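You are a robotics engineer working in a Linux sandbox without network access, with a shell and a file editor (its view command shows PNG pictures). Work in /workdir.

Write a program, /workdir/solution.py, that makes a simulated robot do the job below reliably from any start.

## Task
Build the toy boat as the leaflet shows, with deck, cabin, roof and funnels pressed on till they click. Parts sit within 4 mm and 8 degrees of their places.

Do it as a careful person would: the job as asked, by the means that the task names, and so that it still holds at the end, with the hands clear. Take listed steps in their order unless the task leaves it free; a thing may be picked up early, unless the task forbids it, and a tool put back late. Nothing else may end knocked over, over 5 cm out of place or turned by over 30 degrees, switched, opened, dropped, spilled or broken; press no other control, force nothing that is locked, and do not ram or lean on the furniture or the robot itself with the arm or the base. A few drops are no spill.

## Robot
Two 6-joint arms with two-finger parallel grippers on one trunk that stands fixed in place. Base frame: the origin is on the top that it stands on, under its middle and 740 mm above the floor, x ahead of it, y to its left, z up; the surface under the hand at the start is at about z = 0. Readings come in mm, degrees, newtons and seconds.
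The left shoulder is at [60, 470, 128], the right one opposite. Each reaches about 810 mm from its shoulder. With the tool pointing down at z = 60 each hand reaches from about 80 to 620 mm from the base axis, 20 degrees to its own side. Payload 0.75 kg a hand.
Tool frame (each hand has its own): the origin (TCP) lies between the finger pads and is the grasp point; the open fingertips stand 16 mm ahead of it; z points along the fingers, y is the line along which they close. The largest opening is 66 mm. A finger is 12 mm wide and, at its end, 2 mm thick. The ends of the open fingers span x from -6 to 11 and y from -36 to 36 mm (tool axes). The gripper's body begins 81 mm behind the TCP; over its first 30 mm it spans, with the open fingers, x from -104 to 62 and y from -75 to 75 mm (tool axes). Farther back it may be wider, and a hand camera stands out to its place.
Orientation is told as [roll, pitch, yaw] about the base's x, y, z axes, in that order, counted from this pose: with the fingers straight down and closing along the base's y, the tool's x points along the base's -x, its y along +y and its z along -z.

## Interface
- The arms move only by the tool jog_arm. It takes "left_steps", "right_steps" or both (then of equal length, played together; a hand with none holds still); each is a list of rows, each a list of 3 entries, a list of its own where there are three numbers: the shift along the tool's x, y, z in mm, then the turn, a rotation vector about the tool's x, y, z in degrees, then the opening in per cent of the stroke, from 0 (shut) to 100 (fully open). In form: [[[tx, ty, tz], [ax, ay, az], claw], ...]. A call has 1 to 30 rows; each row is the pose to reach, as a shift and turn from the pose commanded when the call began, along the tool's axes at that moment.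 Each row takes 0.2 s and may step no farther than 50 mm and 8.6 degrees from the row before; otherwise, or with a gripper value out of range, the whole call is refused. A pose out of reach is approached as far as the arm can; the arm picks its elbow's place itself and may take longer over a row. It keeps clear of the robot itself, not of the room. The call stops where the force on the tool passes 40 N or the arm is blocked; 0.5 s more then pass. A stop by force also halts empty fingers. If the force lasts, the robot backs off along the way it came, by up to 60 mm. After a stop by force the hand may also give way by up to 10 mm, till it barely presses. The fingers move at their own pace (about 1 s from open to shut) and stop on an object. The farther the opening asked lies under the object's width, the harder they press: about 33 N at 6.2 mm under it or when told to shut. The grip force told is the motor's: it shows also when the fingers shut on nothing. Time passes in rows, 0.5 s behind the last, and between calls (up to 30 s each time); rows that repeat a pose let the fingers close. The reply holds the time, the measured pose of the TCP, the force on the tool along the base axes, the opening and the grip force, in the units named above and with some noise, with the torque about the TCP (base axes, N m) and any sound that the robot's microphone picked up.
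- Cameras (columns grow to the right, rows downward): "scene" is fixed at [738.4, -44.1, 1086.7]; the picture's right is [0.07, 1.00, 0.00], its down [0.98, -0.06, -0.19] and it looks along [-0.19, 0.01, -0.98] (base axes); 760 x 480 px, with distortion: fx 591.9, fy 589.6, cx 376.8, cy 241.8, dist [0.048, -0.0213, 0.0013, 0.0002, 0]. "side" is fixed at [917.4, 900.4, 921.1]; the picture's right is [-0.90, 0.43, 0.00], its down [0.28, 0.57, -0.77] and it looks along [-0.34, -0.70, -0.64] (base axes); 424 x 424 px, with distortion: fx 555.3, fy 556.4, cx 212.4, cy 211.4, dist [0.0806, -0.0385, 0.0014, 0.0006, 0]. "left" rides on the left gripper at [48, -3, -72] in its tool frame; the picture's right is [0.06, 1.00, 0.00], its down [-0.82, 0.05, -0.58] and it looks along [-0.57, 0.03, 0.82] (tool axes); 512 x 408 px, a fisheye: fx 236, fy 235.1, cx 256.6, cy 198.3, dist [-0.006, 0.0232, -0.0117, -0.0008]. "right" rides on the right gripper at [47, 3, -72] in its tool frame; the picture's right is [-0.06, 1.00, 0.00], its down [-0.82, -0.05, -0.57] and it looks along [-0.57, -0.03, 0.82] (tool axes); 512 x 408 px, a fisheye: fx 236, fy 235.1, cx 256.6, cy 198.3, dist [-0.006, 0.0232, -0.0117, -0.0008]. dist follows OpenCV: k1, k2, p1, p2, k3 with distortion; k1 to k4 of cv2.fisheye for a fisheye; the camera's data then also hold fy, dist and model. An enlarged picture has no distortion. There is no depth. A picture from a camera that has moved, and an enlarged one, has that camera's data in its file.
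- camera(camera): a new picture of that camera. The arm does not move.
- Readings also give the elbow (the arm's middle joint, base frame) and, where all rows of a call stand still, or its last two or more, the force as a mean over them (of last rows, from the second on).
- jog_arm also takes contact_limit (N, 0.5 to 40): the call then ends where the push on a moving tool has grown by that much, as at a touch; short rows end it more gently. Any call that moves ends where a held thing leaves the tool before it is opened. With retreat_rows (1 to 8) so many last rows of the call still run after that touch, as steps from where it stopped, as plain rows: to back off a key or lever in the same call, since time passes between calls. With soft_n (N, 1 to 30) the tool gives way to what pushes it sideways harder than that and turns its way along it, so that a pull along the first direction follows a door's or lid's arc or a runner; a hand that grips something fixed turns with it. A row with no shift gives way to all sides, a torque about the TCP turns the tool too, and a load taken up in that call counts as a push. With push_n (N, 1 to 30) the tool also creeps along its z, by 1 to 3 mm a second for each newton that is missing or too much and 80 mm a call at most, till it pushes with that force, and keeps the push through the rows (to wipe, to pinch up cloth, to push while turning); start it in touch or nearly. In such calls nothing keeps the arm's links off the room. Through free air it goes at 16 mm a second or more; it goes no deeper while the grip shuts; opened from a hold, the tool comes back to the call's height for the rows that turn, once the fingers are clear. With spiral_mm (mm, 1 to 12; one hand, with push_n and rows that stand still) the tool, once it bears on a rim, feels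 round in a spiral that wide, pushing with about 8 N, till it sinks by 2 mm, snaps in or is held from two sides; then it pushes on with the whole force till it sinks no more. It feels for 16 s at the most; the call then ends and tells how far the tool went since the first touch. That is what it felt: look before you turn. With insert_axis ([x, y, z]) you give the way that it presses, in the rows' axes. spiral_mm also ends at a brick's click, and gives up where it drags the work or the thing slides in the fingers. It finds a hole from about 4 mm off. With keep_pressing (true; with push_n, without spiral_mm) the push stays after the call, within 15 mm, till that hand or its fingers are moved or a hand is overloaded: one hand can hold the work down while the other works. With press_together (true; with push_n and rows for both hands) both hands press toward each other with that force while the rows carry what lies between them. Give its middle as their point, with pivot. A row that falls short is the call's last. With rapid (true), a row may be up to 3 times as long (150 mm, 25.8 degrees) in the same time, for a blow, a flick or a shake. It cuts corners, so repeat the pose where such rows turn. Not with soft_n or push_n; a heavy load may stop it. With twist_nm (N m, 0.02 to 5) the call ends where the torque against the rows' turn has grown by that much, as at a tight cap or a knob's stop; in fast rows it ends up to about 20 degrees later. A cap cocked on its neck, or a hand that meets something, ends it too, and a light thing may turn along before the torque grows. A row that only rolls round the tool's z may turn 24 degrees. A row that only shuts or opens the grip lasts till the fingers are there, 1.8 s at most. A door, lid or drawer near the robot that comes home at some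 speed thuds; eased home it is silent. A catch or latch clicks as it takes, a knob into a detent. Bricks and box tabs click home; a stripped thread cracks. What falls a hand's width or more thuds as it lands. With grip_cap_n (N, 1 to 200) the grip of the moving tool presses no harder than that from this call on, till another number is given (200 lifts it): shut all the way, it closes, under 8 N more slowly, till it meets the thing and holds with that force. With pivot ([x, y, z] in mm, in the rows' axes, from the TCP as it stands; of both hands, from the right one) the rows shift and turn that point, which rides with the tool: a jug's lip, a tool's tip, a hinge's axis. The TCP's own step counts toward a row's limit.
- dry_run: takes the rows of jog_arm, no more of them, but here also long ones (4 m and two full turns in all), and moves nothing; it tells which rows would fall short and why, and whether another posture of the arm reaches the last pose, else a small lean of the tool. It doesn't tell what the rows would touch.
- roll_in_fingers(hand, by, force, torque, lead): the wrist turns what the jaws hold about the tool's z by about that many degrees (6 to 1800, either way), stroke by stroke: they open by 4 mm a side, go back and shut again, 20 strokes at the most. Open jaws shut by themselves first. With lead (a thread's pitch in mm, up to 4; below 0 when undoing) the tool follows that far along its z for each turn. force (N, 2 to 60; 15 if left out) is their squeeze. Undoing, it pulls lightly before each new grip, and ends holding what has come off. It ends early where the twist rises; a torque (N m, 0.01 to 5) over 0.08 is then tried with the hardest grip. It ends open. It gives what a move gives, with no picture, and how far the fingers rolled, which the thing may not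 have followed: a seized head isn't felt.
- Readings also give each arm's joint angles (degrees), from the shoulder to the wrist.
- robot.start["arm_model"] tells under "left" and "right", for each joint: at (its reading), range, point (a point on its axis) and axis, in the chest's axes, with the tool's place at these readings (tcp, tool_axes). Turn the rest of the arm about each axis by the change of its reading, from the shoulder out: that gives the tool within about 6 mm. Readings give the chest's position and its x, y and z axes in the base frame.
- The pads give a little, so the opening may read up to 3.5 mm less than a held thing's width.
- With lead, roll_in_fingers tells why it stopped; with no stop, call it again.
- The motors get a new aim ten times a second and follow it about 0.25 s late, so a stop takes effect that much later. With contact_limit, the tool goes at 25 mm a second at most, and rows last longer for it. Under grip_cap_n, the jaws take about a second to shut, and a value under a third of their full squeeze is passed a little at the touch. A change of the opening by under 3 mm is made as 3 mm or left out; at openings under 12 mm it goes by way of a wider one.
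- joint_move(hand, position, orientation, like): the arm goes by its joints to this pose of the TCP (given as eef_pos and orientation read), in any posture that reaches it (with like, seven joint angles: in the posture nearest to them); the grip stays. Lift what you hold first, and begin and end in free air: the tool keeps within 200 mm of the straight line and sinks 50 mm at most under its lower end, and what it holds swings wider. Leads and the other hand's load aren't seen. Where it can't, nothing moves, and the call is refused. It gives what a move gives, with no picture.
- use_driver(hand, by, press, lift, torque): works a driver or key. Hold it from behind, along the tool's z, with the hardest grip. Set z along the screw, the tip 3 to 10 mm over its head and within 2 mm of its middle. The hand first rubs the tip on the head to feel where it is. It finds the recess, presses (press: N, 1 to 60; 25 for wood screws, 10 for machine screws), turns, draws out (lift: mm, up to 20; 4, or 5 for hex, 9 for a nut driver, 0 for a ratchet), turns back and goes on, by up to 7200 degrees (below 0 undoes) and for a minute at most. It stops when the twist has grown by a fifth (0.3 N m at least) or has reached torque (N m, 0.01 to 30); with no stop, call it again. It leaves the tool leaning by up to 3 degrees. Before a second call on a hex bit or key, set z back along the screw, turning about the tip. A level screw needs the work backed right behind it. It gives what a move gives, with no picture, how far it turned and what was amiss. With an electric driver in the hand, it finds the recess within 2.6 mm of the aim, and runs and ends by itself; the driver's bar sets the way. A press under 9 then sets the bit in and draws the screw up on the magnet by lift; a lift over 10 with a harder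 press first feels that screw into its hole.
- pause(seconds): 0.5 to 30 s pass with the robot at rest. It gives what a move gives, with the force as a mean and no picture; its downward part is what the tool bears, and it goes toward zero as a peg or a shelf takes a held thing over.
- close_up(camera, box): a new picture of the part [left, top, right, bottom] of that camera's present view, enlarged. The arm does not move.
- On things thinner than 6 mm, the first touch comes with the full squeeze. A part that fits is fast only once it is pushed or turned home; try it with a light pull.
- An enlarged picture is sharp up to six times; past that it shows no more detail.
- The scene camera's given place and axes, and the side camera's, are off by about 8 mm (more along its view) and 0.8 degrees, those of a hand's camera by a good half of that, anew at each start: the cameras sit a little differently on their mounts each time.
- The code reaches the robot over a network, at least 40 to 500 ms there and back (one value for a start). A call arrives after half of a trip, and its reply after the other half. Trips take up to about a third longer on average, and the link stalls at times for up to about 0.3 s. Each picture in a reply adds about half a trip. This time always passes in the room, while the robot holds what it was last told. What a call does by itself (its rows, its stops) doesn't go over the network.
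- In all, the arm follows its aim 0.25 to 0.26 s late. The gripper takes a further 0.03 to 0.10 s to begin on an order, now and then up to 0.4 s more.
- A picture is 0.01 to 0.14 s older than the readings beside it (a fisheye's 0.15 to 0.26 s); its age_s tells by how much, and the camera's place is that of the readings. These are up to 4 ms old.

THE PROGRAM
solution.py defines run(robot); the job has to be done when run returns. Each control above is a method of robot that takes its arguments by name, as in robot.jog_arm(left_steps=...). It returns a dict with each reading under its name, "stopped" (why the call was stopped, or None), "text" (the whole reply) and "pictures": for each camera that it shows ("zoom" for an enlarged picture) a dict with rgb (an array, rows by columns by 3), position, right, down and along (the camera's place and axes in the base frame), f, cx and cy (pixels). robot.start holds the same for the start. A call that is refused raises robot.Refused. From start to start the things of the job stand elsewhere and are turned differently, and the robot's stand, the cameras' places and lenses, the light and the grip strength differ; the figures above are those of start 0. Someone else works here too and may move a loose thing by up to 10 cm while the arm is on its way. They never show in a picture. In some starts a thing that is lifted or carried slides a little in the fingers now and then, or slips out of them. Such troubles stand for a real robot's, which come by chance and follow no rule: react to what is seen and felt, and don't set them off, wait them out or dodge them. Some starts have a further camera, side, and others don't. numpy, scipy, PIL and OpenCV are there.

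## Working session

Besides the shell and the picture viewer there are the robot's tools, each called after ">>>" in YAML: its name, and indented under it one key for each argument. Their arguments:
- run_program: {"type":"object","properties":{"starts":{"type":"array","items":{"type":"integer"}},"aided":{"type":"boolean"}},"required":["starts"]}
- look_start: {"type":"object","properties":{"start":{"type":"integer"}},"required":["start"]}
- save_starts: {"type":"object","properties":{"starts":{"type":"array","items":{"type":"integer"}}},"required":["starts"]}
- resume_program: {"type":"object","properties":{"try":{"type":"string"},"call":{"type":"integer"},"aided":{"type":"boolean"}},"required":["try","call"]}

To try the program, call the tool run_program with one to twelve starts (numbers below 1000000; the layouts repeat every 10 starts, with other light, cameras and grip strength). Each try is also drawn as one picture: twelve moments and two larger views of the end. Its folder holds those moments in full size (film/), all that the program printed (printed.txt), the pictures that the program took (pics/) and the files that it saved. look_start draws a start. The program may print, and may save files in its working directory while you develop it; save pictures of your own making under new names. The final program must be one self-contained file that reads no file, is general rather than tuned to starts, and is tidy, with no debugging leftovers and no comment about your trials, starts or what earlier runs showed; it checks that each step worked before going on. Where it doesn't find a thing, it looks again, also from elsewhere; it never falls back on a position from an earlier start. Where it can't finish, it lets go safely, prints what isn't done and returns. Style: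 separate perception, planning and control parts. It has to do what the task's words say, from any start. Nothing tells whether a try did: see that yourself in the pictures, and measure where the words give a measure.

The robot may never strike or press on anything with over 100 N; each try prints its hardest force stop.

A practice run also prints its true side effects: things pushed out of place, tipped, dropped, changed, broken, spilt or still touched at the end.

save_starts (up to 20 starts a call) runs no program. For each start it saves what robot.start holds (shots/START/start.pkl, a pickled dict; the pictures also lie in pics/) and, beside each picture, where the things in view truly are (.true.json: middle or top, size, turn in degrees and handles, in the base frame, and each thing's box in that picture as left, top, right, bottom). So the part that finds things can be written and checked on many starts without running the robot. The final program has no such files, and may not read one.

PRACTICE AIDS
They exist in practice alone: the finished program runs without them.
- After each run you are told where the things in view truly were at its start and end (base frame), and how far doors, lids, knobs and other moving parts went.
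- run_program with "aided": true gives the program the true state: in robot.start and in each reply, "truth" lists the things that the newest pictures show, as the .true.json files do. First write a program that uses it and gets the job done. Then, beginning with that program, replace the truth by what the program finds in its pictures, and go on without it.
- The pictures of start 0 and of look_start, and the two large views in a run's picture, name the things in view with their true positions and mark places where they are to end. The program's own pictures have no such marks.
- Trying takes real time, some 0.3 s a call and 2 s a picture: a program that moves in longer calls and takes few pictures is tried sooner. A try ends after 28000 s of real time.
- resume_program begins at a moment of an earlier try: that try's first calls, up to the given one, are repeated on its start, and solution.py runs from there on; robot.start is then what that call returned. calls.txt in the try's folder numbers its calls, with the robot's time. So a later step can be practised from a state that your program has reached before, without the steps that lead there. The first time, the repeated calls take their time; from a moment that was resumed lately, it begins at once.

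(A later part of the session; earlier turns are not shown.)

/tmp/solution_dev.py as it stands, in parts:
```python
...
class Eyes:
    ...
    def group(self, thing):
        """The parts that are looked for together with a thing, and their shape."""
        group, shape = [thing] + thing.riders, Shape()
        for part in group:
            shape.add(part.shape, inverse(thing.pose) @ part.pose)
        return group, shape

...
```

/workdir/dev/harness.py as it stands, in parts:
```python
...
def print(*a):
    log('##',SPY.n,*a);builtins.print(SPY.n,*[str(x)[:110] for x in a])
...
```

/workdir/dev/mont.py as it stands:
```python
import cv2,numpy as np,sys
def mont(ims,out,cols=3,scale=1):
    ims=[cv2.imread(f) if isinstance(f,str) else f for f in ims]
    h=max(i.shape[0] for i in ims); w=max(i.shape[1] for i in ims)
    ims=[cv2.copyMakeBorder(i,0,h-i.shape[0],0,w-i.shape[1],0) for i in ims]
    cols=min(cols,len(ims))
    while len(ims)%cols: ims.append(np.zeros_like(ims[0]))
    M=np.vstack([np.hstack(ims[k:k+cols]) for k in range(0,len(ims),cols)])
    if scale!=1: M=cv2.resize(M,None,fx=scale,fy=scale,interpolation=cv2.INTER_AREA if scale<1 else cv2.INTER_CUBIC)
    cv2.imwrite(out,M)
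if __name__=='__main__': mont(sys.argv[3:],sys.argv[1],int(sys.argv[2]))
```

View /workdir/v/a.jpg

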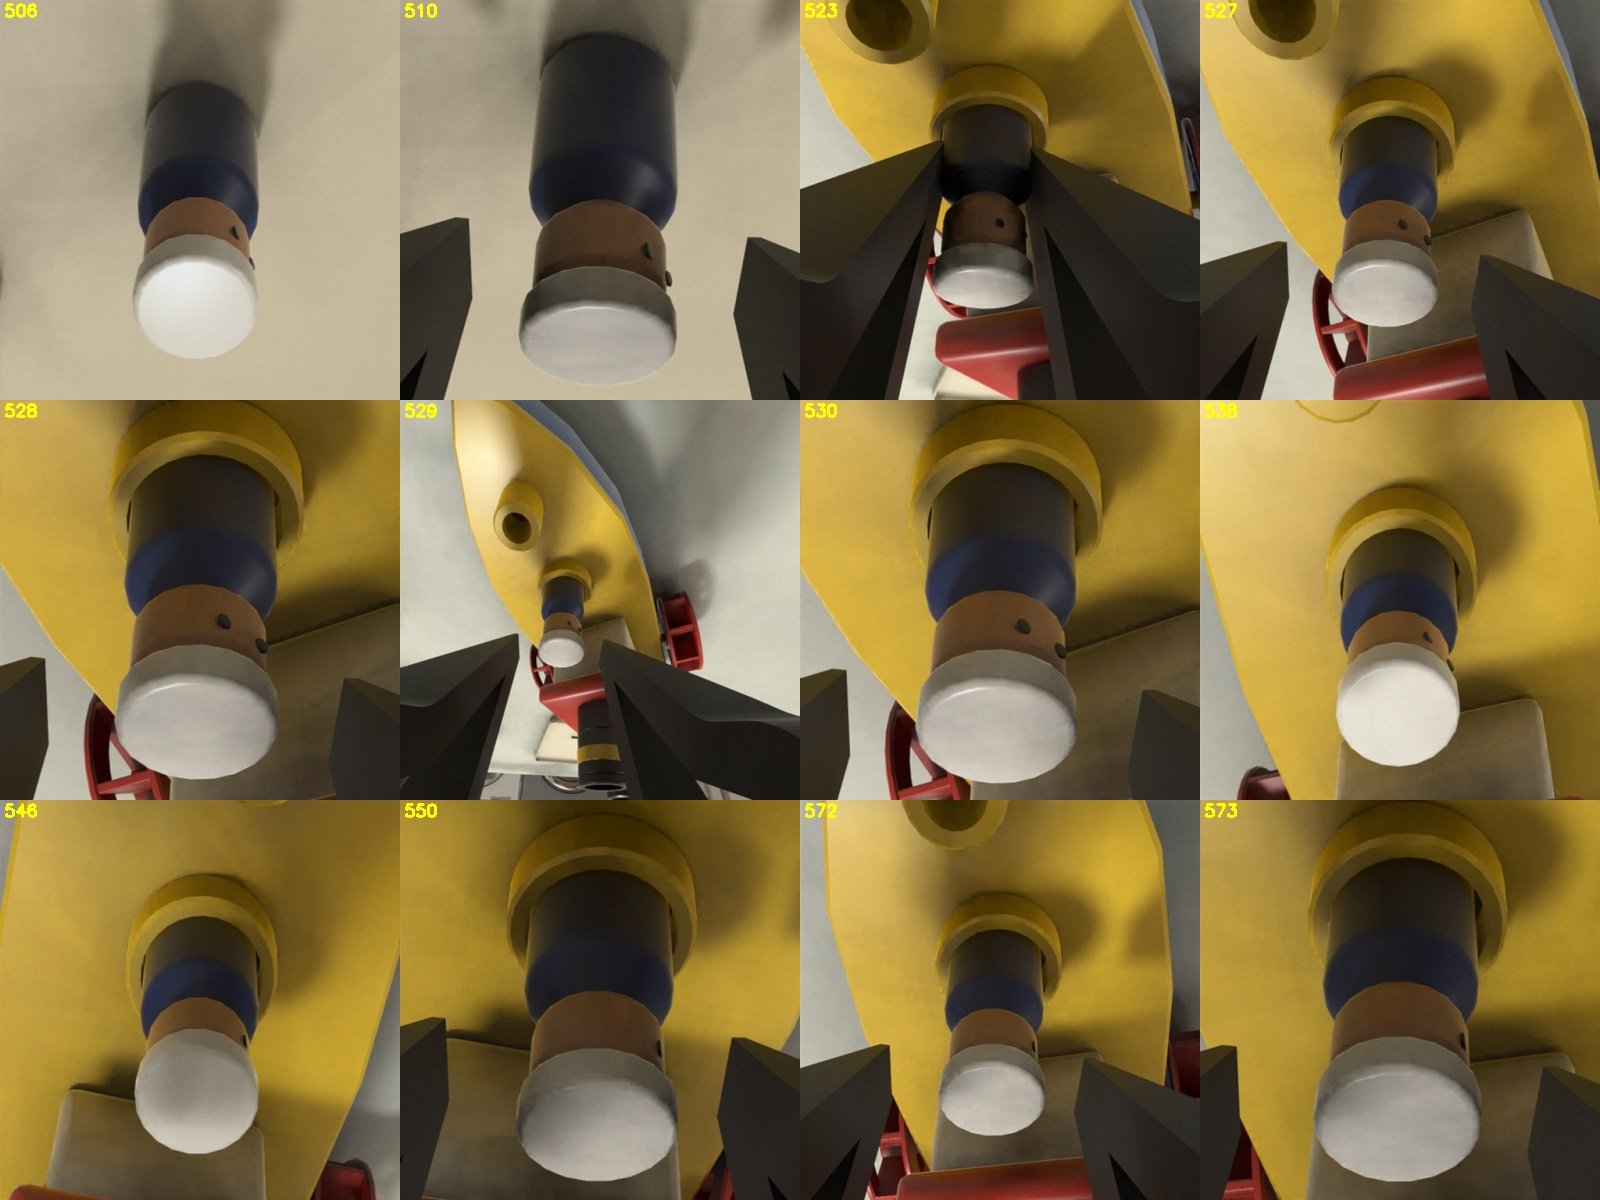

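```bash
cd /workdir; sed -n '/^def mast_shape/,/^$/p;/^def deck_shape/,/^def cabin/p' solution.py; grep -n "mast" runs/032_start47/log.txt | grep -v "see \|hover\|dip\|down" | tail -20; awk '/take .* fallen mast/{f=1} f' runs/032_start47/log.txt | head -60 | cut -c1-170
```

```text
def deck_shape():
    edge = [(-105, 18), (-97, 30), (-80, 35), (25, 35), (55, 31), (80, 21), (98, 9), (105, 2)]
    top = np.array(edge) * (0.998, 0.98)
    shape = Shape(1.5).loft([boat_ring(edge, 4.94), boat_ring(edge, 6.93), boat_ring(top, DECK_TOP)], YELLOW)
    shape.cover([boat_ring(np.array(edge) * (0.9, 0.8), z) for z in (0, 4.94)], YELLOW)
    shape.curves[:, 15] = 0
    shape.step = 1.0
    shape.block((CABIN_X - 27.82, -14.75, DECK_TOP), (CABIN_X + 27.82, 14.75, 21.15), 0.38, YELLOW, foot=False)
    shape.lathe([(4.87, DECK_TOP, None), (4.87, 30.72, 0), (3.27, 35, 0)], YELLOW, (POST_X, 0))
    shape.lathe([(11.89, DECK_TOP, None), (11.89, 16.42, 0.4), (9.39, 16.42, 0.4), (9.39, DECK_TOP, None)],
                YELLOW, (CUP_X, 0))
    shape.lathe([(7.06, DECK_TOP, None), (7.06, 23.58, 0.4), (4.15, 23.58, 0.4), (4.15, DECK_TOP, None)],
                YELLOW, (SOCKET_X, 0))
    return shape


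def axle_shape():
    half = Shape().lathe([(6.09, 0, None), (6.09, 25.88, 0.5), (2.93, 25.88, None), (2.93, 37.66, 0)], YELLOW)
    for low, high in ((37.66, 39.78), (51.49, 53.5)):
        half.lathe([(18.75, low + 0.3, None), (18.75, low, 0), (25.5, low, 0), (25.5, high, 0), (18.75, high, 0),
                    (18.75, high - 0.3, None)], RED, sides=16)
    half.lathe([(22, 39.78, None), (22, 51.49, None)], RED)
    return Shape().add(half, pose(turn(EY * np.pi / 2))).add(half, pose(turn(-EY * np.pi / 2)))


def ballast_shape(length, width, height):
    """Its glossy sides mirror what is round it, so only the top counts as grey."""
    x, y = length / 2, width / 2
    shape = Shape().block((-x, -y, 0), (x, y, height - 1), 0.8, PLAIN, crease=0.5)
    shape.drop(lambda p: p[:, 2] > height - 2.1)
    return shape.block((0.4 - x, 0.4 - y, height - 1.6), (x - 0.4, y - 0.4, height), 0.7, GREY, crease=0)


def cabin_shape():
def mast_shape():
    shape = Shape().lathe([(3.81, 0, 1), (3.81, 48.76, None)], GREEN)
    shape.lathe([(9.31, 48.76, 1.68), (9.31, 63.03, 1.68), (3.98, 63.03, None), (3.98, 85.17, 0)], GREEN)
    return shape.lathe([(5.8, 85.17, 0.19), (5.8, 93, 0.19)], GREEN)

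519:@@ drop 795 mast tipping [374.7 276.6  80.2] lean 44
520:## 797 Trouble: the mast has slipped
521:   found 807 scene fallen mast m0.81 c0.91 [437.8 240.7  13. ] h-30 lean0
523:-- take 807 fallen mast [437.8 240.7  13. ] left t-20 h-30 cost0 open32
586:   870 seen mast [ 4.3  0.6 -0.6] [-0.   1.   1.1] F [-0.6  1.8  3.8] w 17.3
587:## 871 Trouble: the mast does not go in
641:## 929 Trouble: the mast does not go in
646:## 942 Trouble: the mast is not where it was
647:   found 952 scene fallen mast m0.87 c0.95 [462.  213.1  12.6] h-97 lean0
649:-- take 952 fallen mast [462.  213.1  12.6] left t-10 h-97 cost0 open32
694:   987 seen mast [ 4.2  0.7 -0.3] [0.4 0.5 1. ] F [-2.7  1.3  4.9] w 17.3
716:## 1008 Trouble: the mast does not go in
771:## 1067 Trouble: the mast does not go in
773:## 1072 Trouble: there is no place for the mast
827:## 1125 Trouble: the mast does not go in
882:## 1178 Trouble: the mast does not go in
883:## 1181 Trouble: there is no place for the mast
884:## 1181 Trouble: there is no place for the mast
885:## 1181 Trouble: there is no place for the mast
886:## 1181 Not on the boat: mast
-- take 807 fallen mast [437.8 240.7  13. ] left t-20 h-30 cost0 open32
     see 809 left fallen mast m0.80 c0.90 s0.92 [1.8 0.1 0.1] [ 0.   6.7 -0.9]
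     see 811 left fallen mast m0.83 c0.90 s0.92 [-0.2  0.  -0.6] [-0.   0.2  0. ]
     see 813 left fallen mast m0.81 c0.83 s0.93 [-0.  -0.2  0.5] [ 0.   0.1 -0.1]
     trim True 0 calls 0s [ 1.3 -0.9  1.1] -> [ 1.3 -0.9  1.1] [-0.  -0.4  0. ] sag [-0.01, -1.34, -0.45, -0.17, 0.08, 0.05]
   held 17.5
     see 820 left mast m0.84 c0.67 s0.88 [-4.8  0.7 -0.7] [ 0.9  2.9 -0. ]
     see 820 left hull m0.75 c0.45 s0.23 [-0.7  0.2  0.4] [ 0.4  0.3 -0.4]
     see 820 left deck m0.93 c0.99 s0.10 [ 0.  -0.2 -0.1] [ 0.1  0.1 -0.3]
     see 822 left mast m0.77 c0.58 s0.91 [-0.8  0.2 -0.2] [ 0.  0. -0.]
     see 822 left hull m0.68 c0.46 s0.22 [-0.  -0.   0.1] [ 0.3  0.5 -0.1]
     see 822 left deck m0.72 c0.70 s0.39 [ 1.1 -0.9  0.2] [-0.   0.3  0.1]
     trim True 1 calls 2s [ 0.9  1.8 -1.8] -> [ 0.  -0.  -0.7] [-0.5 -0.6  0.5] sag [-0.01, -1.45, -0.32, -0.13, 0.04, 0.03]
   823 hover mast [ 0.1  0.5 20.2] [ 0.9  0.4 -0.4] F [-0.8  0.5  2.3] w 17.5
   824 dip mast [-0.7 -0.8 14. ] [ 0.5  0.9 -0.8] F [-1.6  0.5  3.5] w 17.5
   825 down mast [ 0.2 -0.5 13.8] [ 0.4 -0.3 -0.2] F [ 0.3 -1.  10.3] w 17.5
     see 828 left mast m0.77 c0.57 s0.92 [-0.3 -0.1 -0. ] [-0.   0.1  0. ]
     see 828 left hull m0.69 c0.44 s0.22 [-0.4  0.3  0.1] [ 0.3  0.2 -0.1]
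     see 828 left deck m0.76 c0.77 s0.37 [ 1.1 -1.   0.2] [-0.1  0.1  0.1]
     trim True 2 calls 11s [1.1 1.2 0.3] -> [-0.1 -0.2 -0.8] [-0.2 -0.7  0.1] sag [-0.01, -1.42, -0.32, -0.1, 0.04, 0.04]
   830 hover mast [ 0.6  0.9 20.3] [ 0.6  0.5 -0.1] F [-0.1  1.4  0.4] w 17.5
   831 dip mast [-0.2 -0.2 13.9] [ 0.3  1.  -0.3] F [-1.4  1.   4. ] w 17.5
   832 down mast [ 0.1  0.1 13.8] [ 0.3 -0.2 -0.1] F [ 1.2 -0.5  9.7] w 17.5
     see 835 left mast m0.78 c0.58 s0.92 [-0.1 -0.1 -0. ] [-0.1  0.1  0. ]
     see 835 left hull m0.69 c0.45 s0.22 [-0.9  0.7  0.2] [0.2 0.2 0. ]
     see 835 left deck m0.76 c0.77 s0.37 [ 1.2 -1.   0.3] [-0.2  0.   0.1]
     trim True 3 calls 4s [1.5 1.7 0.3] -> [ 0.4 -0.4 -0.8] [-0.3  0.5  0.2] sag [-0.01, -1.4, -0.32, -0.06, 0.04, 0.06]
   838 hover mast [ 0.2  1.2 20.3] [ 0.7 -0.7 -0.2] F [ 0.2 -1.1  2.8] w 17.5
   839 dip mast [-0.6  0.3 14.1] [ 0.2 -0.4 -0.4] F [-1.8  1.5  4.3] w 17.5
   840 down mast [-0.2  0.9 13.9] [ 0.4 -0.5 -0.2] F [ 1.8 -0.4  8.7] w 17.5
     see 843 left mast m0.78 c0.58 s0.91 [-0.  -0.1 -0. ] [-0.1  0.1  0. ]
     see 843 left hull m0.69 c0.44 s0.21 [-0.2  0.2 -0.1] [0. 0. 0.]
     see 843 left deck m0.75 c0.78 s0.37 [ 1.  -0.8  0.3] [-0.3  0.   0.1]
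     trim True 1 calls 6s [ 0.8  0.8 -0.4] -> [ 0.  -0.1 -1.7] [ 0.1 -0.3  0.2] sag [-0.01, -1.4, -0.32, -0.02, 0.05, 0.07]
   844 hover mast [ 0.7  0.8 21.2] [ 0.3  0.1 -0.2] F [-1.1 -0.1 -0.3] w 17.5
   845 dip mast [ 0.3 -0.6 14. ] [-0.4  0.4 -0.4] F [-1.3  0.4  3.8] w 17.5
   846 down mast [ 1.  -0.2 13.8] [-0.1 -0.5  0.2] F [ 1.3 -0.4 10.2] w 17.5
     see 849 left mast m0.78 c0.57 s0.92 [-0.3 -0.  -0. ] [-0.1  0.2 -0. ]
     see 849 left hull m0.68 c0.45 s0.22 [-0.8  0.5  0. ] [ 0.1  0.1 -0. ]
     see 849 left deck m0.75 c0.75 s0.37 [ 1.  -1.   0.3] [-0.   0.1  0.2]
     trim True 1 calls 2s [1.6 2.3 1. ] -> [ 0.2  0.2 -0.9] [ 0.1 -0.2  0. ] sag [-0.01, -1.36, -0.32, 0.01, 0.05, 0.08]
   850 hover mast [ 0.5  0.6 20.4] [ 0.3  0.  -0. ] F [ 1.1 -0.4  2.1] w 17.5
   851 dip mast [-0.2 -0.3 13.9] [-0.2  0.4 -0.1] F [-2.1  1.9  3.1] w 17.5
   852 down mast [ 0.3 -0.  13.7] [ 0.2 -0.5 -0.2] F [ 0.3  0.4 10.1] w 17.5
     see 855 left mast m0.79 c0.57 s0.91 [ 0. -0.  0.] [-0.1  0.1  0. ]
     see 855 left hull m0.69 c0.46 s0.22 [-0.5  0.6 -0. ] [ 0.2  0.1 -0. ]
     see 855 left deck m0.73 c0.75 s0.37 [ 0.8 -0.7  0.2] [-0.3  0.   0.1]
     trim True 4 calls 7s [ 1.4  0.6 -0.7] -> [ 0.5 -0.3  0.6] [-0.5  0.1 -0. ] sag [-0.01, -1.36, -0.32, 0.05, 0.05, 0.11]
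   859 hover mast [ 0.2  1.2 18.9] [ 0.9 -0.3  0. ] F [-0.1 -0.8 -2.3] w 17.3
   860 dip mast [-0.2  0.6 13.8] [ 0.3 -0.1 -0. ] F [-1.8  0.4  4.3] w 17.3
   861 down mast [ 0.1  0.8 13.8] [ 0.4 -0.4  0.1] F [0.7 0.7 9.6] w 17.3
     see 864 left mast m0.78 c0.57 s0.90 [ 0.2 -0.1 -0.1] [-0.1 -0.2  0. ]
     see 864 left hull m0.69 c0.45 s0.22 [-0.4  0.5 -0.1] [ 0.2  0.  -0. ]
     see 864 left deck m0.75 c0.75 s0.37 [ 0.7 -0.7  0.1] [-0.2  0.1  0.2]
     trim True 2 calls 11s [ 1.1  1.2 -0.3] -> [ 0.2 -0.1 -1.3] [ 0.2 -0.1  0.4] sag [-0.01, -1.29, -0.32, 0.08, 0.05, 0.08]
   866 hover mast [ 0.5  0.9 20.8] [ 0.2 -0.1 -0.4] F [-1.1  0.1  0.3] w 17.3
   867 dip mast [ 0.5  0.1 13.8] [-0.5  0.2 -0.4] F [-2.2  1.4  3.5] w 17.3
   868 down mast [-1.5 -2.2  4.8] [-0.4  0.4  0.1] F [ 2.  -1.3  2. ] w 17.3
   869 down mast [-0.6 -0.8 -0.7] [-0.1  0.1 -0.1] F [-0.6  1.8  3.8] w 17.3
     see 870 left mast m0.77 c0.52 s0.76 [-0.6 -0.2  0. ] [-0.2  0.6 -0. ]
```

```bash
cd /workdir; python dev/mont.py v/a.jpg 2 runs/032_start47/fit_0820.jpg runs/032_start47/fit_0828.jpg runs/032_start47/fit_0870.jpg runs/032_start46/$(ls runs/032_start46 | grep fit_ | tail -4 | head -1)
```

```text
(no output)
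```

View /workdir/v/a.jpg

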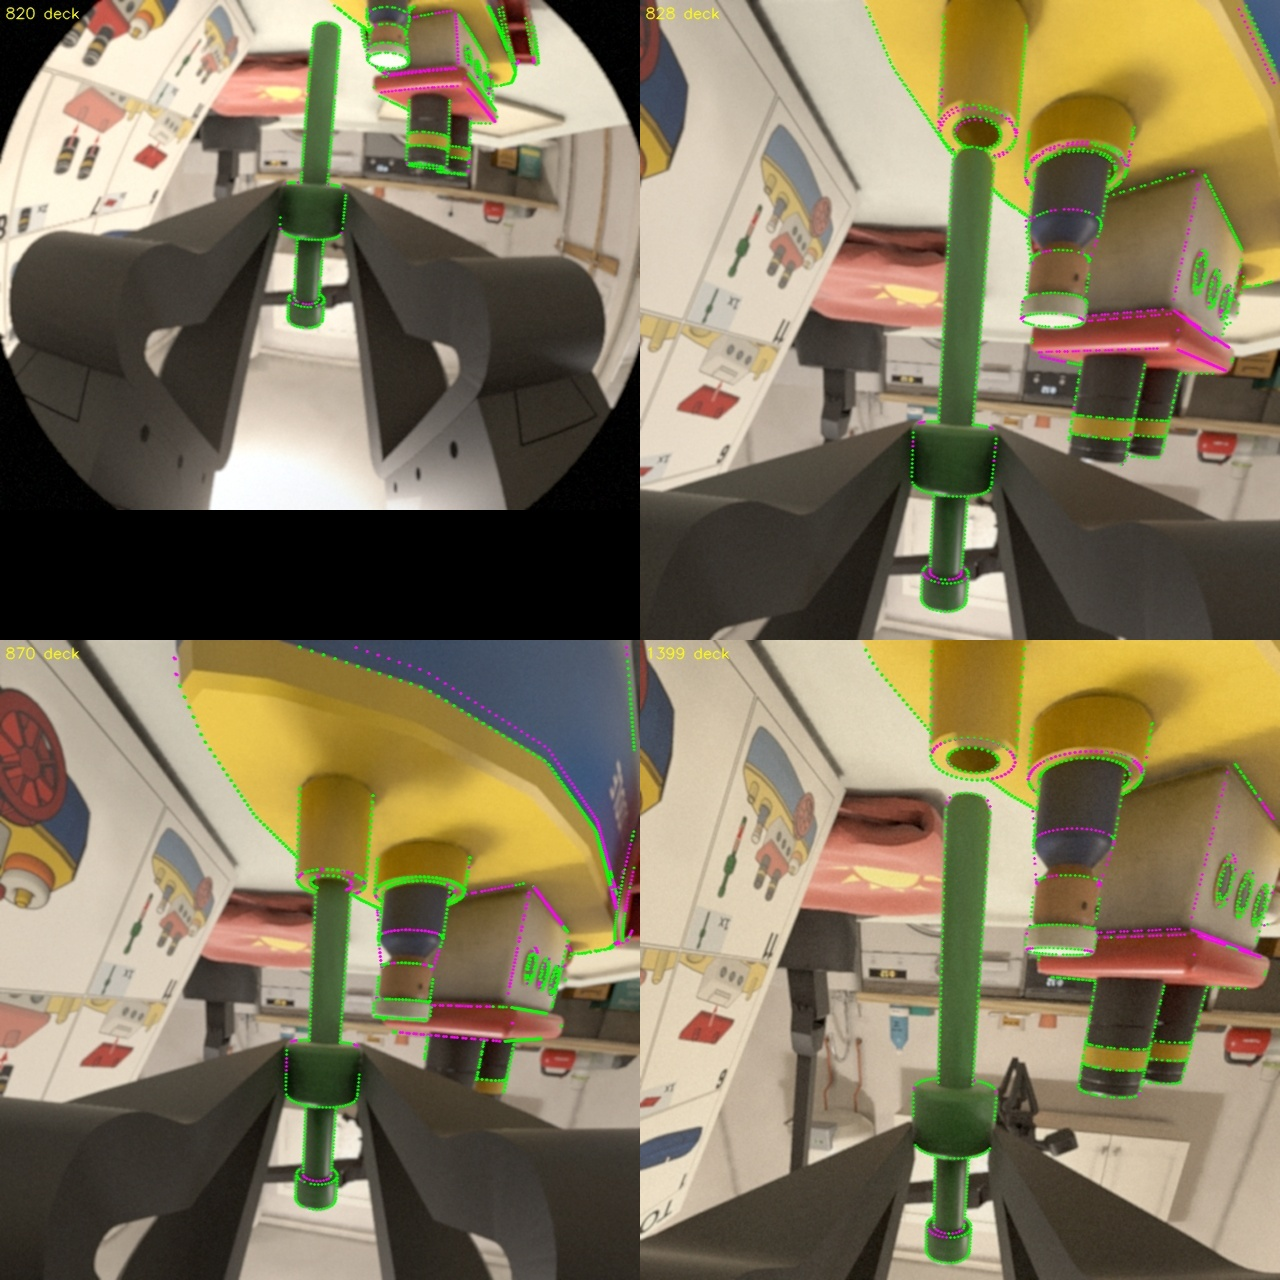

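```bash
cd /workdir; cat > dev/ins.py <<'E'
import sys,glob,re,numpy as np,collections
np.set_printoptions(suppress=True,precision=1,linewidth=200)
N=collections.defaultdict(list);D=collections.defaultdict(list)
for pat in sys.argv[1:]:
  for f in sorted(glob.glob('runs/'+pat+'*/log.txt')):
    cur=None;seq=[];tilt=None
    for l in open(f):
        m=re.match(r'-- take \d+ (.*?) \[.*\] (\w+) t(-?\d+) h(-?\d+)',l)
        if m: cur=m.group(1);seq=[];info=m.group(2)[0]+' t'+m.group(3)+' h'+m.group(4)
        m=re.match(r'\s+\d+ (hover|dip|down|seen|after) (.*?) \[(.*?)\] \[(.*?)\]',l)
        if m:
            v=np.array((m.group(3)+' '+m.group(4)).split(),float)
            if m.group(1)=='dip': seq.append(v)
            if m.group(1)=='after' and seq:
                N[cur].append(len(seq));D[cur].append((f[5:-8],info,seq,v));seq=[]
for k,v in N.items(): print(k,len(v),np.bincount(v)[1:])
for k in ('aft weight','fore weight'):
    print(k)
    for run,info,seq,after in D[k]: print('  ',run[-10:],info,' '.join('(%.1f %.1f %.0f)'%(s[0],s[1],s[5]) for s in seq),'after',after[[0,1,5]])
E
python dev/ins.py 026 027 028 029 03
```

```text
aft weight 29 [9 7 5 3 0 4 1]
fore weight 27 [18  7  1  1]
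axle 27 [27]
deck 27 [27]
cabin 27 [26  0  1]
roof 27 [25  0  2]
aft funnel 27 [27]
fore funnel 27 [25  2]
orange buoy 27 [27]
white buoy 26 [26]
captain 27 [27]
mast 22 [20  0  0  2]
fallen mast 2 [2]
aft weight
   26_start23 r t10 h-5 (0.6 -0.6 -1) after [0.8 0.9 0.1]
   26_start27 r t9 h-2 (-0.9 1.0 -0) (-9.7 6.6 1) (-0.4 1.0 -0) (-2.3 -1.7 0) (0.2 -2.4 -0) (0.2 -1.5 -0) (0.1 1.5 -0) after [ 1.3  0.  -0.9]
   26_start33 r t9 h-5 (-0.5 1.6 0) after [ 0.4 -0.7 -0.3]
   26_start34 r t15 h-11 (1.3 -1.8 -0) after [-0.9  1.4 -1.2]
   26_start35 r t10 h-4 (-1.4 -0.3 -0) (-1.4 -1.0 -0) (-1.0 -0.3 0) after [-1.1  3.2  0.1]
   26_start35 r t0 h123 (-1.1 -1.2 0) (-1.0 0.8 0) after [ 0.6 -0.5  1. ]
   26_start36 r t10 h-6 (-1.9 0.5 -0) (-1.6 1.0 -0) after [ 2.  -0.5 -0.1]
   26_start37 r t9 h-3 (0.9 -1.8 0) after [-1.  -0.3 -0.5]
   26_start38 r t9 h-11 (-0.3 1.2 0) after [-0.4 -0.4 -0.7]
   29_start42 r t10 h-5 (-0.1 -0.4 0) after [-1.  -0.4 -0.6]
   30_start39 r t10 h-5 (0.4 -0.4 0) after [-0.3 -0.8  0.8]
   30_start40 r t10 h-5 (-0.0 1.6 -0) (-0.2 -0.6 0) (0.0 -0.6 -0) (-0.0 -1.1 -0) after [ 0.4 -0.1 -0. ]
   30_start41 r t10 h9 (-0.8 0.3 0) (-0.3 -0.8 0) after [-1.3 -0.8 -1.7]
   30_start42 r t10 h-5 (-1.0 -1.1 -0) (0.2 2.1 0) after [ 0.5 -0.5  0.1]
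   31_start43 r t15 h-5 (-1.1 1.0 -0) (-0.7 0.6 -0) (-1.1 2.3 -0) (0.3 -0.1 0) (0.4 -2.4 -0) (0.2 -1.8 0) after [-0.  -0.5  0.3]
   31_start44 r t10 h-10 (0.4 0.2 -0) (0.3 -0.8 0) (0.8 -0.1 -0) (0.5 0.9 -0) (0.1 -3.6 0) (-1.0 1.6 -0) after [ 1.1 -0.3 -0.6]
   31_start45 r t10 h-6 (0.5 0.1 -0) (0.4 0.1 -0) (0.3 -0.2 -0) after [-0.6 -0.3 -0.5]
   31_start46 r t9 h-9 (1.2 -1.1 -0) (0.5 1.2 -0) (-0.1 -0.5 -0) (-0.0 -0.7 0) (-0.1 -0.3 -0) (-0.4 0.9 0) after [-0.8  0.6  0.3]
   31_start47 r t9 h-2 (0.2 -0.7 -0) after [1.6 0.7 0.8]
   31_start48 r t9 h-11 (0.4 0.6 0) (0.7 0.6 0) (-0.4 1.1 0) after [ 0.9 -0.3 -0.6]
   31_start49 r t14 h-6 (0.6 1.2 0) (-0.7 -0.8 -0) after [ 1.5 -0.2 -0.5]
   31_start50 r t10 h-4 (-0.0 0.7 0) (0.7 -1.9 -0) after [1.3 0.4 0.1]
   31_start51 r t9 h10 (-0.6 -0.5 1) (-0.1 2.8 0) after [-0.2 -0.3  0.6]
   31_start53 r t15 h-4 (0.4 -1.3 -0) after [ 0.4 -0.8  0.5]
   31_start54 r t15 h-10 (0.1 0.0 -0) (1.3 -0.0 0) (-0.8 0.9 -0) after [ 1.3  0.7 -0.4]
   32_start46 r t9 h-1 (-0.5 -0.3 -0) (-0.6 1.0 -0) (-0.5 -0.9 0) (0.3 -1.0 -0) (-0.6 0.9 -0) (-0.2 -0.3 0) after [0.5 0.2 0.6]
   32_start47 r t9 h-5 (0.1 -2.8 -0) (-0.6 1.9 -0) (0.1 0.8 0) (-0.4 -0.2 0) after [0.9 0.2 0. ]
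   32_start50 r t10 h-9 (0.6 0.0 -0) (-0.6 1.0 -0) (0.1 -1.6 0) after [1.4 0.6 0.8]
   32_start52 r t10 h-5 (1.5 0.2 -0) (-0.5 -0.9 0) (-0.0 0.8 -0) (-0.1 1.7 -0) after [-0.3 -0.2 -1.8]
fore weight
   26_start23 r t10 h-3 (-0.8 -0.6 0) (-0.4 0.9 0) after [ 0.7 -0.8 -0. ]
   26_start27 r t9 h-3 (0.3 -0.7 1) after [ 1.4 -0.7  0.2]
   26_start33 r t14 h-5 (-0.5 -2.5 -0) (0.5 -2.1 0) after [1.7 0.4 0.7]
   26_start34 r t10 h-10 (0.7 -1.5 0) after [-1.2  0.6 -0.6]
   26_start35 r t10 h-5 (-1.0 0.7 -0) after [ 0.6 -0.8 -0.2]
   26_start36 r t9 h-6 (-0.6 1.7 0) after [ 1.  -0.8 -0.3]
   26_start37 r t10 h-3 (-1.1 0.5 -0) after [ 1.9 -0.2  0.9]
   26_start38 r t9 h-10 (0.0 -1.2 -0) after [-0.9  0.4 -0.5]
   29_start42 r t9 h-4 (-0.6 0.8 0) after [ 0.3 -0.8  0.2]
   30_start39 r t15 h-4 (-0.1 0.4 -0) after [1.  0.1 1.2]
   30_start40 r t10 h-3 (0.0 -0.8 -0) (0.4 0.5 0) after [ 1.6 -0.6 -0.1]
   30_start41 r t10 h8 (-0.1 -0.0 0) after [ 0.2  0.4 -0.8]
   30_start42 r t9 h-4 (-0.4 -0.6 0) after [ 1.3 -0.7 -0.8]
   31_start43 r t10 h-5 (0.2 -1.0 0) (0.5 0.4 0) after [ 0.4 -0.4 -0.9]
   31_start44 r t15 h-11 (0.1 -0.2 0) after [-0.7  0.5 -0.6]
   31_start45 r t15 h-6 (0.1 -0.1 0) after [-0.5 -0.6  0.7]
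   31_start46 r t9 h-9 (0.4 -0.5 -0) after [-1.   0.8  0. ]
   31_start47 r t10 h-1 (-1.4 0.7 -0) (-0.4 0.5 0) after [ 0.8 -0.1 -0.2]
   31_start48 r t10 h-10 (-0.3 -0.8 0) after [-0.1  0.6 -1. ]
   31_start49 r t9 h-5 (0.4 -0.1 1) (0.5 -0.9 0) after [-0.9  0.2 -0.7]
   31_start50 r t10 h-3 (-0.7 0.9 -0) (-0.2 0.8 -0) after [ 1.2 -0.8  0.1]
   31_start51 r t9 h9 (-1.1 0.5 0) (-1.1 -0.5 0) (-0.6 -0.7 0) (-0.1 0.9 0) after [ 1.4 -0.5  1. ]
   31_start53 r t14 h-5 (-0.5 1.4 -0) after [ 1.3 -0.5  0.3]
   32_start46 r t9 h-8 (0.6 -0.5 -0) after [-2.   0.7 -0.1]
   32_start47 r t10 h81 (-0.3 1.5 -0) after [ 2.4 -0.4 -0.1]
   32_start50 r t10 h-5 (0.5 -1.3 -0) (0.1 -0.8 -0) (-0.8 3.5 -0) after [ 1.5 -0.7  0. ]
   32_start52 r t10 h0 (0.7 -0.9 0) after [-1.9  0.1  0.3]
```

```bash
cd /workdir; sed -n '/^def hull_shape/,/^def deck_shape/p' solution.py; grep -n "POCKETS_X =\|FLOOR_Z" solution.py | head -3; awk '/-- take .* aft weight/{f=1} /after aft/{print;exit} f' runs/031_start46/log.txt | cut -c1-150
```

```text
def hull_shape():
    outer = [(-105, 18), (-97, 30), (-80, 35), (25, 35), (55, 31), (80, 21), (98, 9), (105, 2)]
    inner = [(-100.21, 15.88), (-92.98, 26.39), (-77.28, 31), (24.87, 31), (53.61, 27.33), (76.71, 18.39), (93.19, 7.75), (99.32, 1.62)]
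    keel = np.array(outer) * (0.931, 0.847)
    floor = np.array(inner) * (0.95, 0.78)
    shape = Shape(1.5).loft([boat_ring(keel, 0), boat_ring(outer, 16.71), boat_ring(outer, 40), boat_ring(inner, 40),
                             boat_ring(inner, 16.71), boat_ring(floor, FLOOR_Z)], BLUE, levels=(0, 1, 2, 3))
    shape.drop(lambda p: (np.abs(p[:, 0] - NOTCH_X) < 4.5) & (p[:, 2] > 30))
    for side in (1, -1):
        for way in (1, -1):
            x = NOTCH_X + way * 4
            shape.line((x, side * 31, 40), (x, side * 35, 40), UP, -way * EX, BLUE)
            for y, out in ((31, -side), (35, side)):
                shape.line((x, side * y, 26), (x, side * y, 40), out * EY, -way * EX, BLUE)
    for middle in POCKETS_X:
        for way in (1, -1):
            near, far, arm = (middle + way * d for d in (16, 19, 9))
            for y0, y1, x0 in ((-12, 12, near), (9, 12, arm), (-12, -9, arm)):
                shape.block((min(x0, far), y0, FLOOR_Z), (max(x0, far), y1, 12), 0, BLUE, foot=False)
    return shape


def deck_shape():
364:                             boat_ring(inner, 16.71), boat_ring(floor, FLOOR_Z)], BLUE, levels=(0, 1, 2, 3))
376:                shape.block((min(x0, far), y0, FLOOR_Z), (max(x0, far), y1, 12), 0, BLUE, foot=False)
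479:FLOOR_Z, NOTCH_X, POCKETS_X = 5, -35, (-68, 30)
-- take 152 aft weight [ 600.  -292.9    4. ] right t9 h-9 cost0 open30
     see 154 right aft weight m0.73 c0.43 s1.00 [ 0.   0.4 -2. ] [ 1.4 -0.9  0.2]
     see 156 right aft weight m0.66 c0.41 s1.00 [-0.1  0.   0.2] [-0.4 -0.1  0.5]
     see 158 right aft weight m0.66 c0.43 s1.00 [0.4 0.  0. ] [ 0.1 -0.   0.2]
     trim True 1 calls 2s [-0.   0.  -1.7] -> [-0.3  0.  -1. ] [-0.1  0.  -0.2] sag [0.0, -1.47, -0.37, 0.07, -0.02, 0.02]
   held 15.0
     see 165 right aft weight m0.87 c0.61 s1.00 [ 0.6 -0.  -0.9] [-0.1  2.5  0.2]
     see 165 right hull m0.90 c0.94 s0.42 [ 0.7 -1.6  0.4] [-0.3  0.   0.2]
     see 167 right aft weight m0.73 c0.32 s0.99 [-0.4 -0.2 -0.3] [0.2 0.3 0.4]
     see 167 right hull m0.83 c0.39 s0.06 [ 0.2 -0.1 -0.1] [-0.   0.1  0. ]
     trim True 3 calls 15s [-0.6 -0.3 -0.9] -> [-0.2  0.7 -1.9] [-0.3 -0.2  0.1] sag [-0.01, -1.66, -0.41, 0.09, 0.01, 0.03]
   170 hover aft weight [ 0.4 -1.6 12.9] [-0.1  0.1 -0.1] F [-0.6 -0.1 -0.8] w 15.0
   171 dip aft weight [ 1.2 -1.1  6.7] [ 0.4 -0.  -0. ] F [1.3 1.8 8.1] w 15.0
     see 174 right aft weight m0.74 c0.51 s0.94 [-0.2  0.1 -2.4] [ 0.2  0.6 -0. ]
     see 174 right hull m0.79 c0.01 s0.06 [-0.  -0.1 -0. ] [0.1 0.4 0.1]
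     trim False 5 calls 21s [-0.6 -0.9  4.4] -> [-0.4 -1.3  3.7] [ 0. -0.  0.] sag [-0.01, -1.66, -0.18, 0.09, -0.06, 0.03]
   179 hover aft weight [0.1 0.9 7.3] [-0.4 -0.1 -0. ] F [ 5.   5.1 -1.1] w 15.0
   180 dip aft weight [0.5 1.2 5.3] [-0.3 -0.3 -0.1] F [0.4 1.5 1.1] w 15.0
     see 183 right aft weight m0.76 c0.40 s0.85 [-0.1  0.5 -0.2] [ 1.7  0.  -1.1]
     see 183 right hull m0.79 c0.00 s0.07 [ 0.5  0.9 -0.2] [-0.1  0.3 -0.7]
     trim False 5 calls 6s [ 0.8 -1.7  0.6] -> [ 0.6 -0.2  0.3] [-2.1  0.4  0.2] sag [-0.01, -1.66, -0.31, 0.09, 0.01, 0.03]
   188 hover aft weight [-1.  -0.4 10.7] [ 1.7 -0.5 -0.2] F [-2.  -2.1 -1.9] w 15.0
   189 dip aft weight [-0.1 -0.5  7.3] [ 1.9 -0.7 -0.2] F [1.5 1.  6.4] w 15.0
     see 192 right aft weight m0.73 c0.50 s0.88 [-0.1 -0.4 -0.1] [-1.6  0.   0.9]
     see 192 right hull m0.80 c0.05 s0.07 [ 0.1  0.4 -0.1] [-0.   0.2 -0.3]
     trim True 1 calls 2s [-0.1 -1.5  1.8] -> [ 0.2  0.3 -0.7] [ 1.2  0.1 -0.2] sag [-0.01, -1.71, -0.41, 0.06, 0.02, 0.01]
   193 hover aft weight [-0.6 -1.  11.7] [-1.6 -0.2  0.2] F [-4.4 -4.3 -2.3] w 15.0
   194 dip aft weight [-0.  -0.7  5.7] [-1.3 -0.3  0.2] F [0.4 0.1 0.8] w 15.0
     see 197 right aft weight m0.77 c0.39 s0.84 [0.  0.3 0.2] [ 1.5  0.  -0.8]
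     see 197 right hull m0.82 c0.09 s0.06 [ 0.  -0.  -0.1] [-0.1  0.4 -0.3]
     trim True 1 calls 2s [-0.6 -2.  -1.4] -> [-0.4  0.1  1.5] [-1.2  0.6  0.3] sag [-0.01, -1.71, -0.54, 0.06, 0.07, 0.01]
   198 hover aft weight [ 0.  -0.5  9.5] [ 0.8 -0.7 -0.3] F [ 4.   5.8 -0.3] w 15.0
   199 dip aft weight [-0.1 -0.3  6.3] [ 1.  -0.8 -0.3] F [0.8 1.6 0.4] w 15.0
     see 202 right aft weight m0.77 c0.37 s0.85 [ 0.   0.1 -0. ] [ 0.1 -0.  -0.1]
     see 202 right hull m0.80 c0.22 s0.07 [ 0.1 -0.3 -0. ] [-0.2  0.3 -0.2]
     trim True 2 calls 7s [0.8 0.1 0.2] -> [ 0.2 -0.3  1.2] [-0.3  0.3  0. ] sag [-0.01, -1.75, -0.5, 0.02, 0.06, 0.01]
   204 hover aft weight [-0.5 -0.1  9.8] [-0.1 -0.4 -0. ] F [ 5.6  5.5 -1.9] w 15.0
   205 dip aft weight [-0.4  0.9  5. ] [ 0.3 -0.4  0. ] F [-2.2 -3.1 -0.6] w 15.0
   206 down aft weight [0.  0.  0.4] [-0.1 -0.2 -0. ] F [ 0.2 -1.5  2.4] w 15.0
   207 down aft weight [0.  0.3 0.2] [ 0.1 -0.  -0. ] F [-5.2 -6.6  1.7] w 15.0
     see 208 right aft weight m0.80 c0.66 s0.75 [-0.4 -0.2 -0.5] [-1.3  0.4  0.6]
     see 208 right hull m0.76 c0.00 s0.07 [ 0.4  0.  -0.2] [-0.1  0.1  0. ]
   208 seen aft weight [-0.7  0.1 -0.1] [-1.1  0.2  0.6] F [-5.2 -6.6  1.7] w 15.0
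     see 212 right hull m0.79 c0.00 s0.09 [-0.4  0.1  0.2] [ 0.1 -0.2 -0.1]
     see 212 right aft weight m0.91 c0.83 s0.87 [-0.9  0.6 -0.1] [0.3 2.4 0.3]
   212 after aft weight [-0.8  0.6  0. ] [0.3 2.2 0.3] F [ 0.2 -1.  -1.7] w 30.0
```

```bash
cd /workdir; cat > dev/fr2.py <<'E'
import sys,glob,json,numpy as np
np.set_printoptions(suppress=True,precision=2,linewidth=200)
R=[json.loads(l) for l in open('runs/%s/arm.jsonl'%sys.argv[1])]
for r in R:
    if int(sys.argv[2])<=r['n']<=int(sys.argv[3]):
        d=np.degrees(np.array(r['joints'])-r['before']);print(r['n'],r['by'],r['rows'],'q',np.degrees(r['joints'])[1:3].round(1),'d',d[:3],'lead',np.degrees(r['lead'])[:3],'sag',np.degrees(r['sag'])[1:3],'F',r['force'])
E
python dev/fr2.py 031_start46 160 210
```

```text
160 trim 6 q [44.4 59.6] d [-0.01  0.07 -0.  ] lead [-0.02 -0.52  0.04] sag [-1.47 -0.37] F [0.7, 1.4, 0.5]
161 ease 1 q [44.5 59.5] d [ 0.01  0.03 -0.05] lead [-0.01 -1.5  -0.33] sag [-1.47 -0.37] F [-3.7, -1.9, -1.0]
162 grip 1 q [44.4 59.6] d [-0.01 -0.03  0.03] lead [ 0.01 -1.47 -0.36] sag [-1.47 -0.37] F [1.7, 1.1, -0.4]
163 follow 6 q [43.3 56.6] d [-0.02 -1.12 -2.92] lead [ 0.03 -3.01 -0.76] sag [-1.47 -0.37] F [-0.9, -0.4, -4.1]
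164 follow 19 q [43.1 55.2] d [28.87 -0.25 -1.48] lead [ 0.03 -0.4   0.05] sag [-1.66 -0.36] F [1.6, 1.9, 1.1]
166 follow 8 q [43.7 57.8] d [-0.79  0.59  2.67] lead [-0.29 -0.49 -0.07] sag [-1.66 -0.36] F [1.7, 1.8, 1.5]
168 trim 20 q [43.8 57.4] d [-0.04  0.13 -0.46] lead [-0.12 -1.09 -0.3 ] sag [-1.66 -0.41] F [-0.4, -0.1, 0.7]
169 trim 21 q [43.8 57.5] d [-0.03  0.01  0.1 ] lead [-0.08 -1.3  -0.1 ] sag [-1.66 -0.41] F [-0.4, -0.6, -0.8]
170 trim 21 q [43.8 57.3] d [-0.07  0.05 -0.19] lead [-0.09 -1.49 -0.04] sag [-1.66 -0.41] F [-0.6, -0.1, -0.8]
171 dip 13 q [44.6 57.1] d [ 0.01  0.72 -0.13] lead [-0.02 -0.23 -0.28] sag [-1.66 -0.41] F [1.3, 1.8, 8.1]
172 follow 3 q [44.4 56.1] d [ 0.01 -0.14 -1.08] lead [-0.02 -2.8  -0.18] sag [-1.66 -0.41] F [-1.1, -2.2, -4.7]
173 follow 4 q [43.8 58. ] d [-0.05 -0.58  1.95] lead [-0.17 -3.11  0.39] sag [-1.66 -0.28] F [6.1, 7.7, -0.8]
175 trim 21 q [43.7 58.2] d [-0.07 -0.19  0.21] lead [-0.09 -2.49 -0.62] sag [-1.66 -0.18] F [4.7, 6.0, -1.2]
176 trim 20 q [43.5 58.4] d [-0.04 -0.18  0.17] lead [-0.   -2.5  -0.77] sag [-1.66 -0.18] F [5.6, 6.0, -1.4]
177 trim 2 q [43.2 59.2] d [-0.01 -0.28  0.76] lead [-0.   -3.   -0.02] sag [-1.66 -0.18] F [5.9, 7.4, -0.8]
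178 trim 21 q [43.  59.2] d [-0.03 -0.17  0.03] lead [ 0.07 -2.51 -0.62] sag [-1.66 -0.18] F [3.5, 3.9, -1.6]
179 trim 21 q [42.8 59.8] d [-0.04 -0.21  0.56] lead [-0.12 -2.27 -0.37] sag [-1.66 -0.18] F [5.0, 5.1, -1.1]
180 dip 7 q [42.9 59.9] d [-0.05  0.12  0.15] lead [ 0.04 -0.23 -0.33] sag [-1.66 -0.18] F [0.4, 1.5, 1.1]
181 follow 3 q [42.8 59.6] d [-0.01 -0.1  -0.29] lead [-0.   -2.92 -0.85] sag [-1.66 -0.18] F [-0.6, -1.2, -4.7]
182 follow 4 q [42.9 58.9] d [-0.15  0.08 -0.72] lead [ 0.03 -0.36 -1.23] sag [-1.66 -0.18] F [-6.4, -6.6, -1.0]
184 trim 2 q [43.  58.7] d [ 0.05  0.04 -0.23] lead [ 0.15 -1.7  -0.09] sag [-1.66 -0.31] F [0.7, 0.5, -0.5]
185 trim 2 q [42.9 58.2] d [-0.05 -0.09 -0.42] lead [-0.16 -1.57 -0.48] sag [-1.66 -0.31] F [-4.0, -4.4, -2.8]
186 trim 2 q [43.1 58.2] d [ 0.02  0.24 -0.02] lead [-0.03 -0.49 -0.29] sag [-1.66 -0.31] F [-2.1, -2.9, -0.4]
187 trim 2 q [43.1 58.5] d [-0.13 -0.03  0.25] lead [-0.09 -1.63  0.02] sag [-1.66 -0.31] F [4.0, 4.3, 0.1]
188 trim 2 q [43.1 58.5] d [-0.04 -0.    0.05] lead [ 0.24 -1.66 -0.95] sag [-1.66 -0.31] F [-2.0, -2.1, -1.9]
189 dip 11 q [43.5 58.4] d [-0.    0.41 -0.11] lead [-0.   -0.15 -0.2 ] sag [-1.66 -0.31] F [1.5, 1.0, 6.4]
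190 follow 3 q [43.4 58.2] d [ 0.02 -0.11 -0.27] lead [-0.03 -2.79 -0.83] sag [-1.66 -0.31] F [-1.5, -1.5, -3.6]
191 follow 3 q [41.5 61.7] d [ 0.43 -1.85  3.59] lead [ 0.11 -2.82 -0.13] sag [-1.66 -0.31] F [6.3, 6.8, -1.2]
193 trim 2 q [41.4 61.4] d [-0.08 -0.08 -0.35] lead [-0.14 -1.62 -0.72] sag [-1.71 -0.41] F [-4.4, -4.3, -2.3]
194 dip 12 q [42.  61.5] d [0.   0.56 0.13] lead [-0.01 -0.24 -0.54] sag [-1.71 -0.41] F [0.4, 0.1, 0.8]
195 follow 3 q [41.8 61.2] d [-0.03 -0.22 -0.3 ] lead [ 0.02 -2.84 -1.02] sag [-1.71 -0.41] F [-0.2, -1.5, -4.0]
196 follow 3 q [42.3 59.7] d [-0.03  0.47 -1.51] lead [-0.07 -0.2  -1.47] sag [-1.71 -0.41] F [-6.3, -7.2, -2.0]
198 trim 2 q [42.3 60.2] d [-0.17  0.06  0.44] lead [-0.09 -1.77 -0.28] sag [-1.71 -0.54] F [4.0, 5.8, -0.3]
199 dip 10 q [42.6 60.2] d [-0.07  0.3   0.06] lead [ 0.06 -0.21 -0.6 ] sag [-1.71 -0.54] F [0.8, 1.6, 0.4]
200 follow 3 q [42.5 59.6] d [-0.02 -0.1  -0.65] lead [ 0.01 -2.91 -0.76] sag [-1.71 -0.54] F [3.3, 3.8, -2.1]
201 follow 3 q [41.5 61.5] d [ 0.2  -1.05  1.93] lead [ 0.33 -2.87 -0.02] sag [-1.71 -0.54] F [7.0, 8.1, -0.4]
203 trim 21 q [41.4 61.9] d [ 0.04 -0.08  0.36] lead [ 0.1  -1.91 -0.61] sag [-1.75 -0.5 ] F [3.1, 4.8, -1.0]
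204 trim 2 q [41.3 61.9] d [ 0.   -0.04  0.05] lead [ 0.14 -2.72 -0.14] sag [-1.75 -0.5 ] F [5.6, 5.5, -1.9]
205 dip 10 q [41.8 62.1] d [0.01 0.42 0.16] lead [-0.02 -0.35 -0.66] sag [-1.75 -0.5 ] F [-2.2, -3.1, -0.6]
206 follow 5 q [42.  62.7] d [0.13 0.19 0.59] lead [ 0.2  -0.2  -0.14] sag [-1.75 -0.5 ] F [0.2, -1.5, 2.4]
207 follow 3 q [42.1 62.4] d [ 0.08  0.17 -0.27] lead [ 0.13 -0.26 -0.62] sag [-1.75 -0.5 ] F [-5.2, -6.6, 1.7]
209 ease 1 q [42.1 62.3] d [-0.03  0.02 -0.08] lead [ 0.02 -1.77 -0.42] sag [-1.75 -0.5 ] F [-2.1, -2.5, -2.0]
210 grip 1 q [42.1 62.4] d [ 0.01 -0.06  0.07] lead [ 0.01 -1.71 -0.49] sag [-1.75 -0.5 ] F [-0.5, -0.6, -0.7]
```

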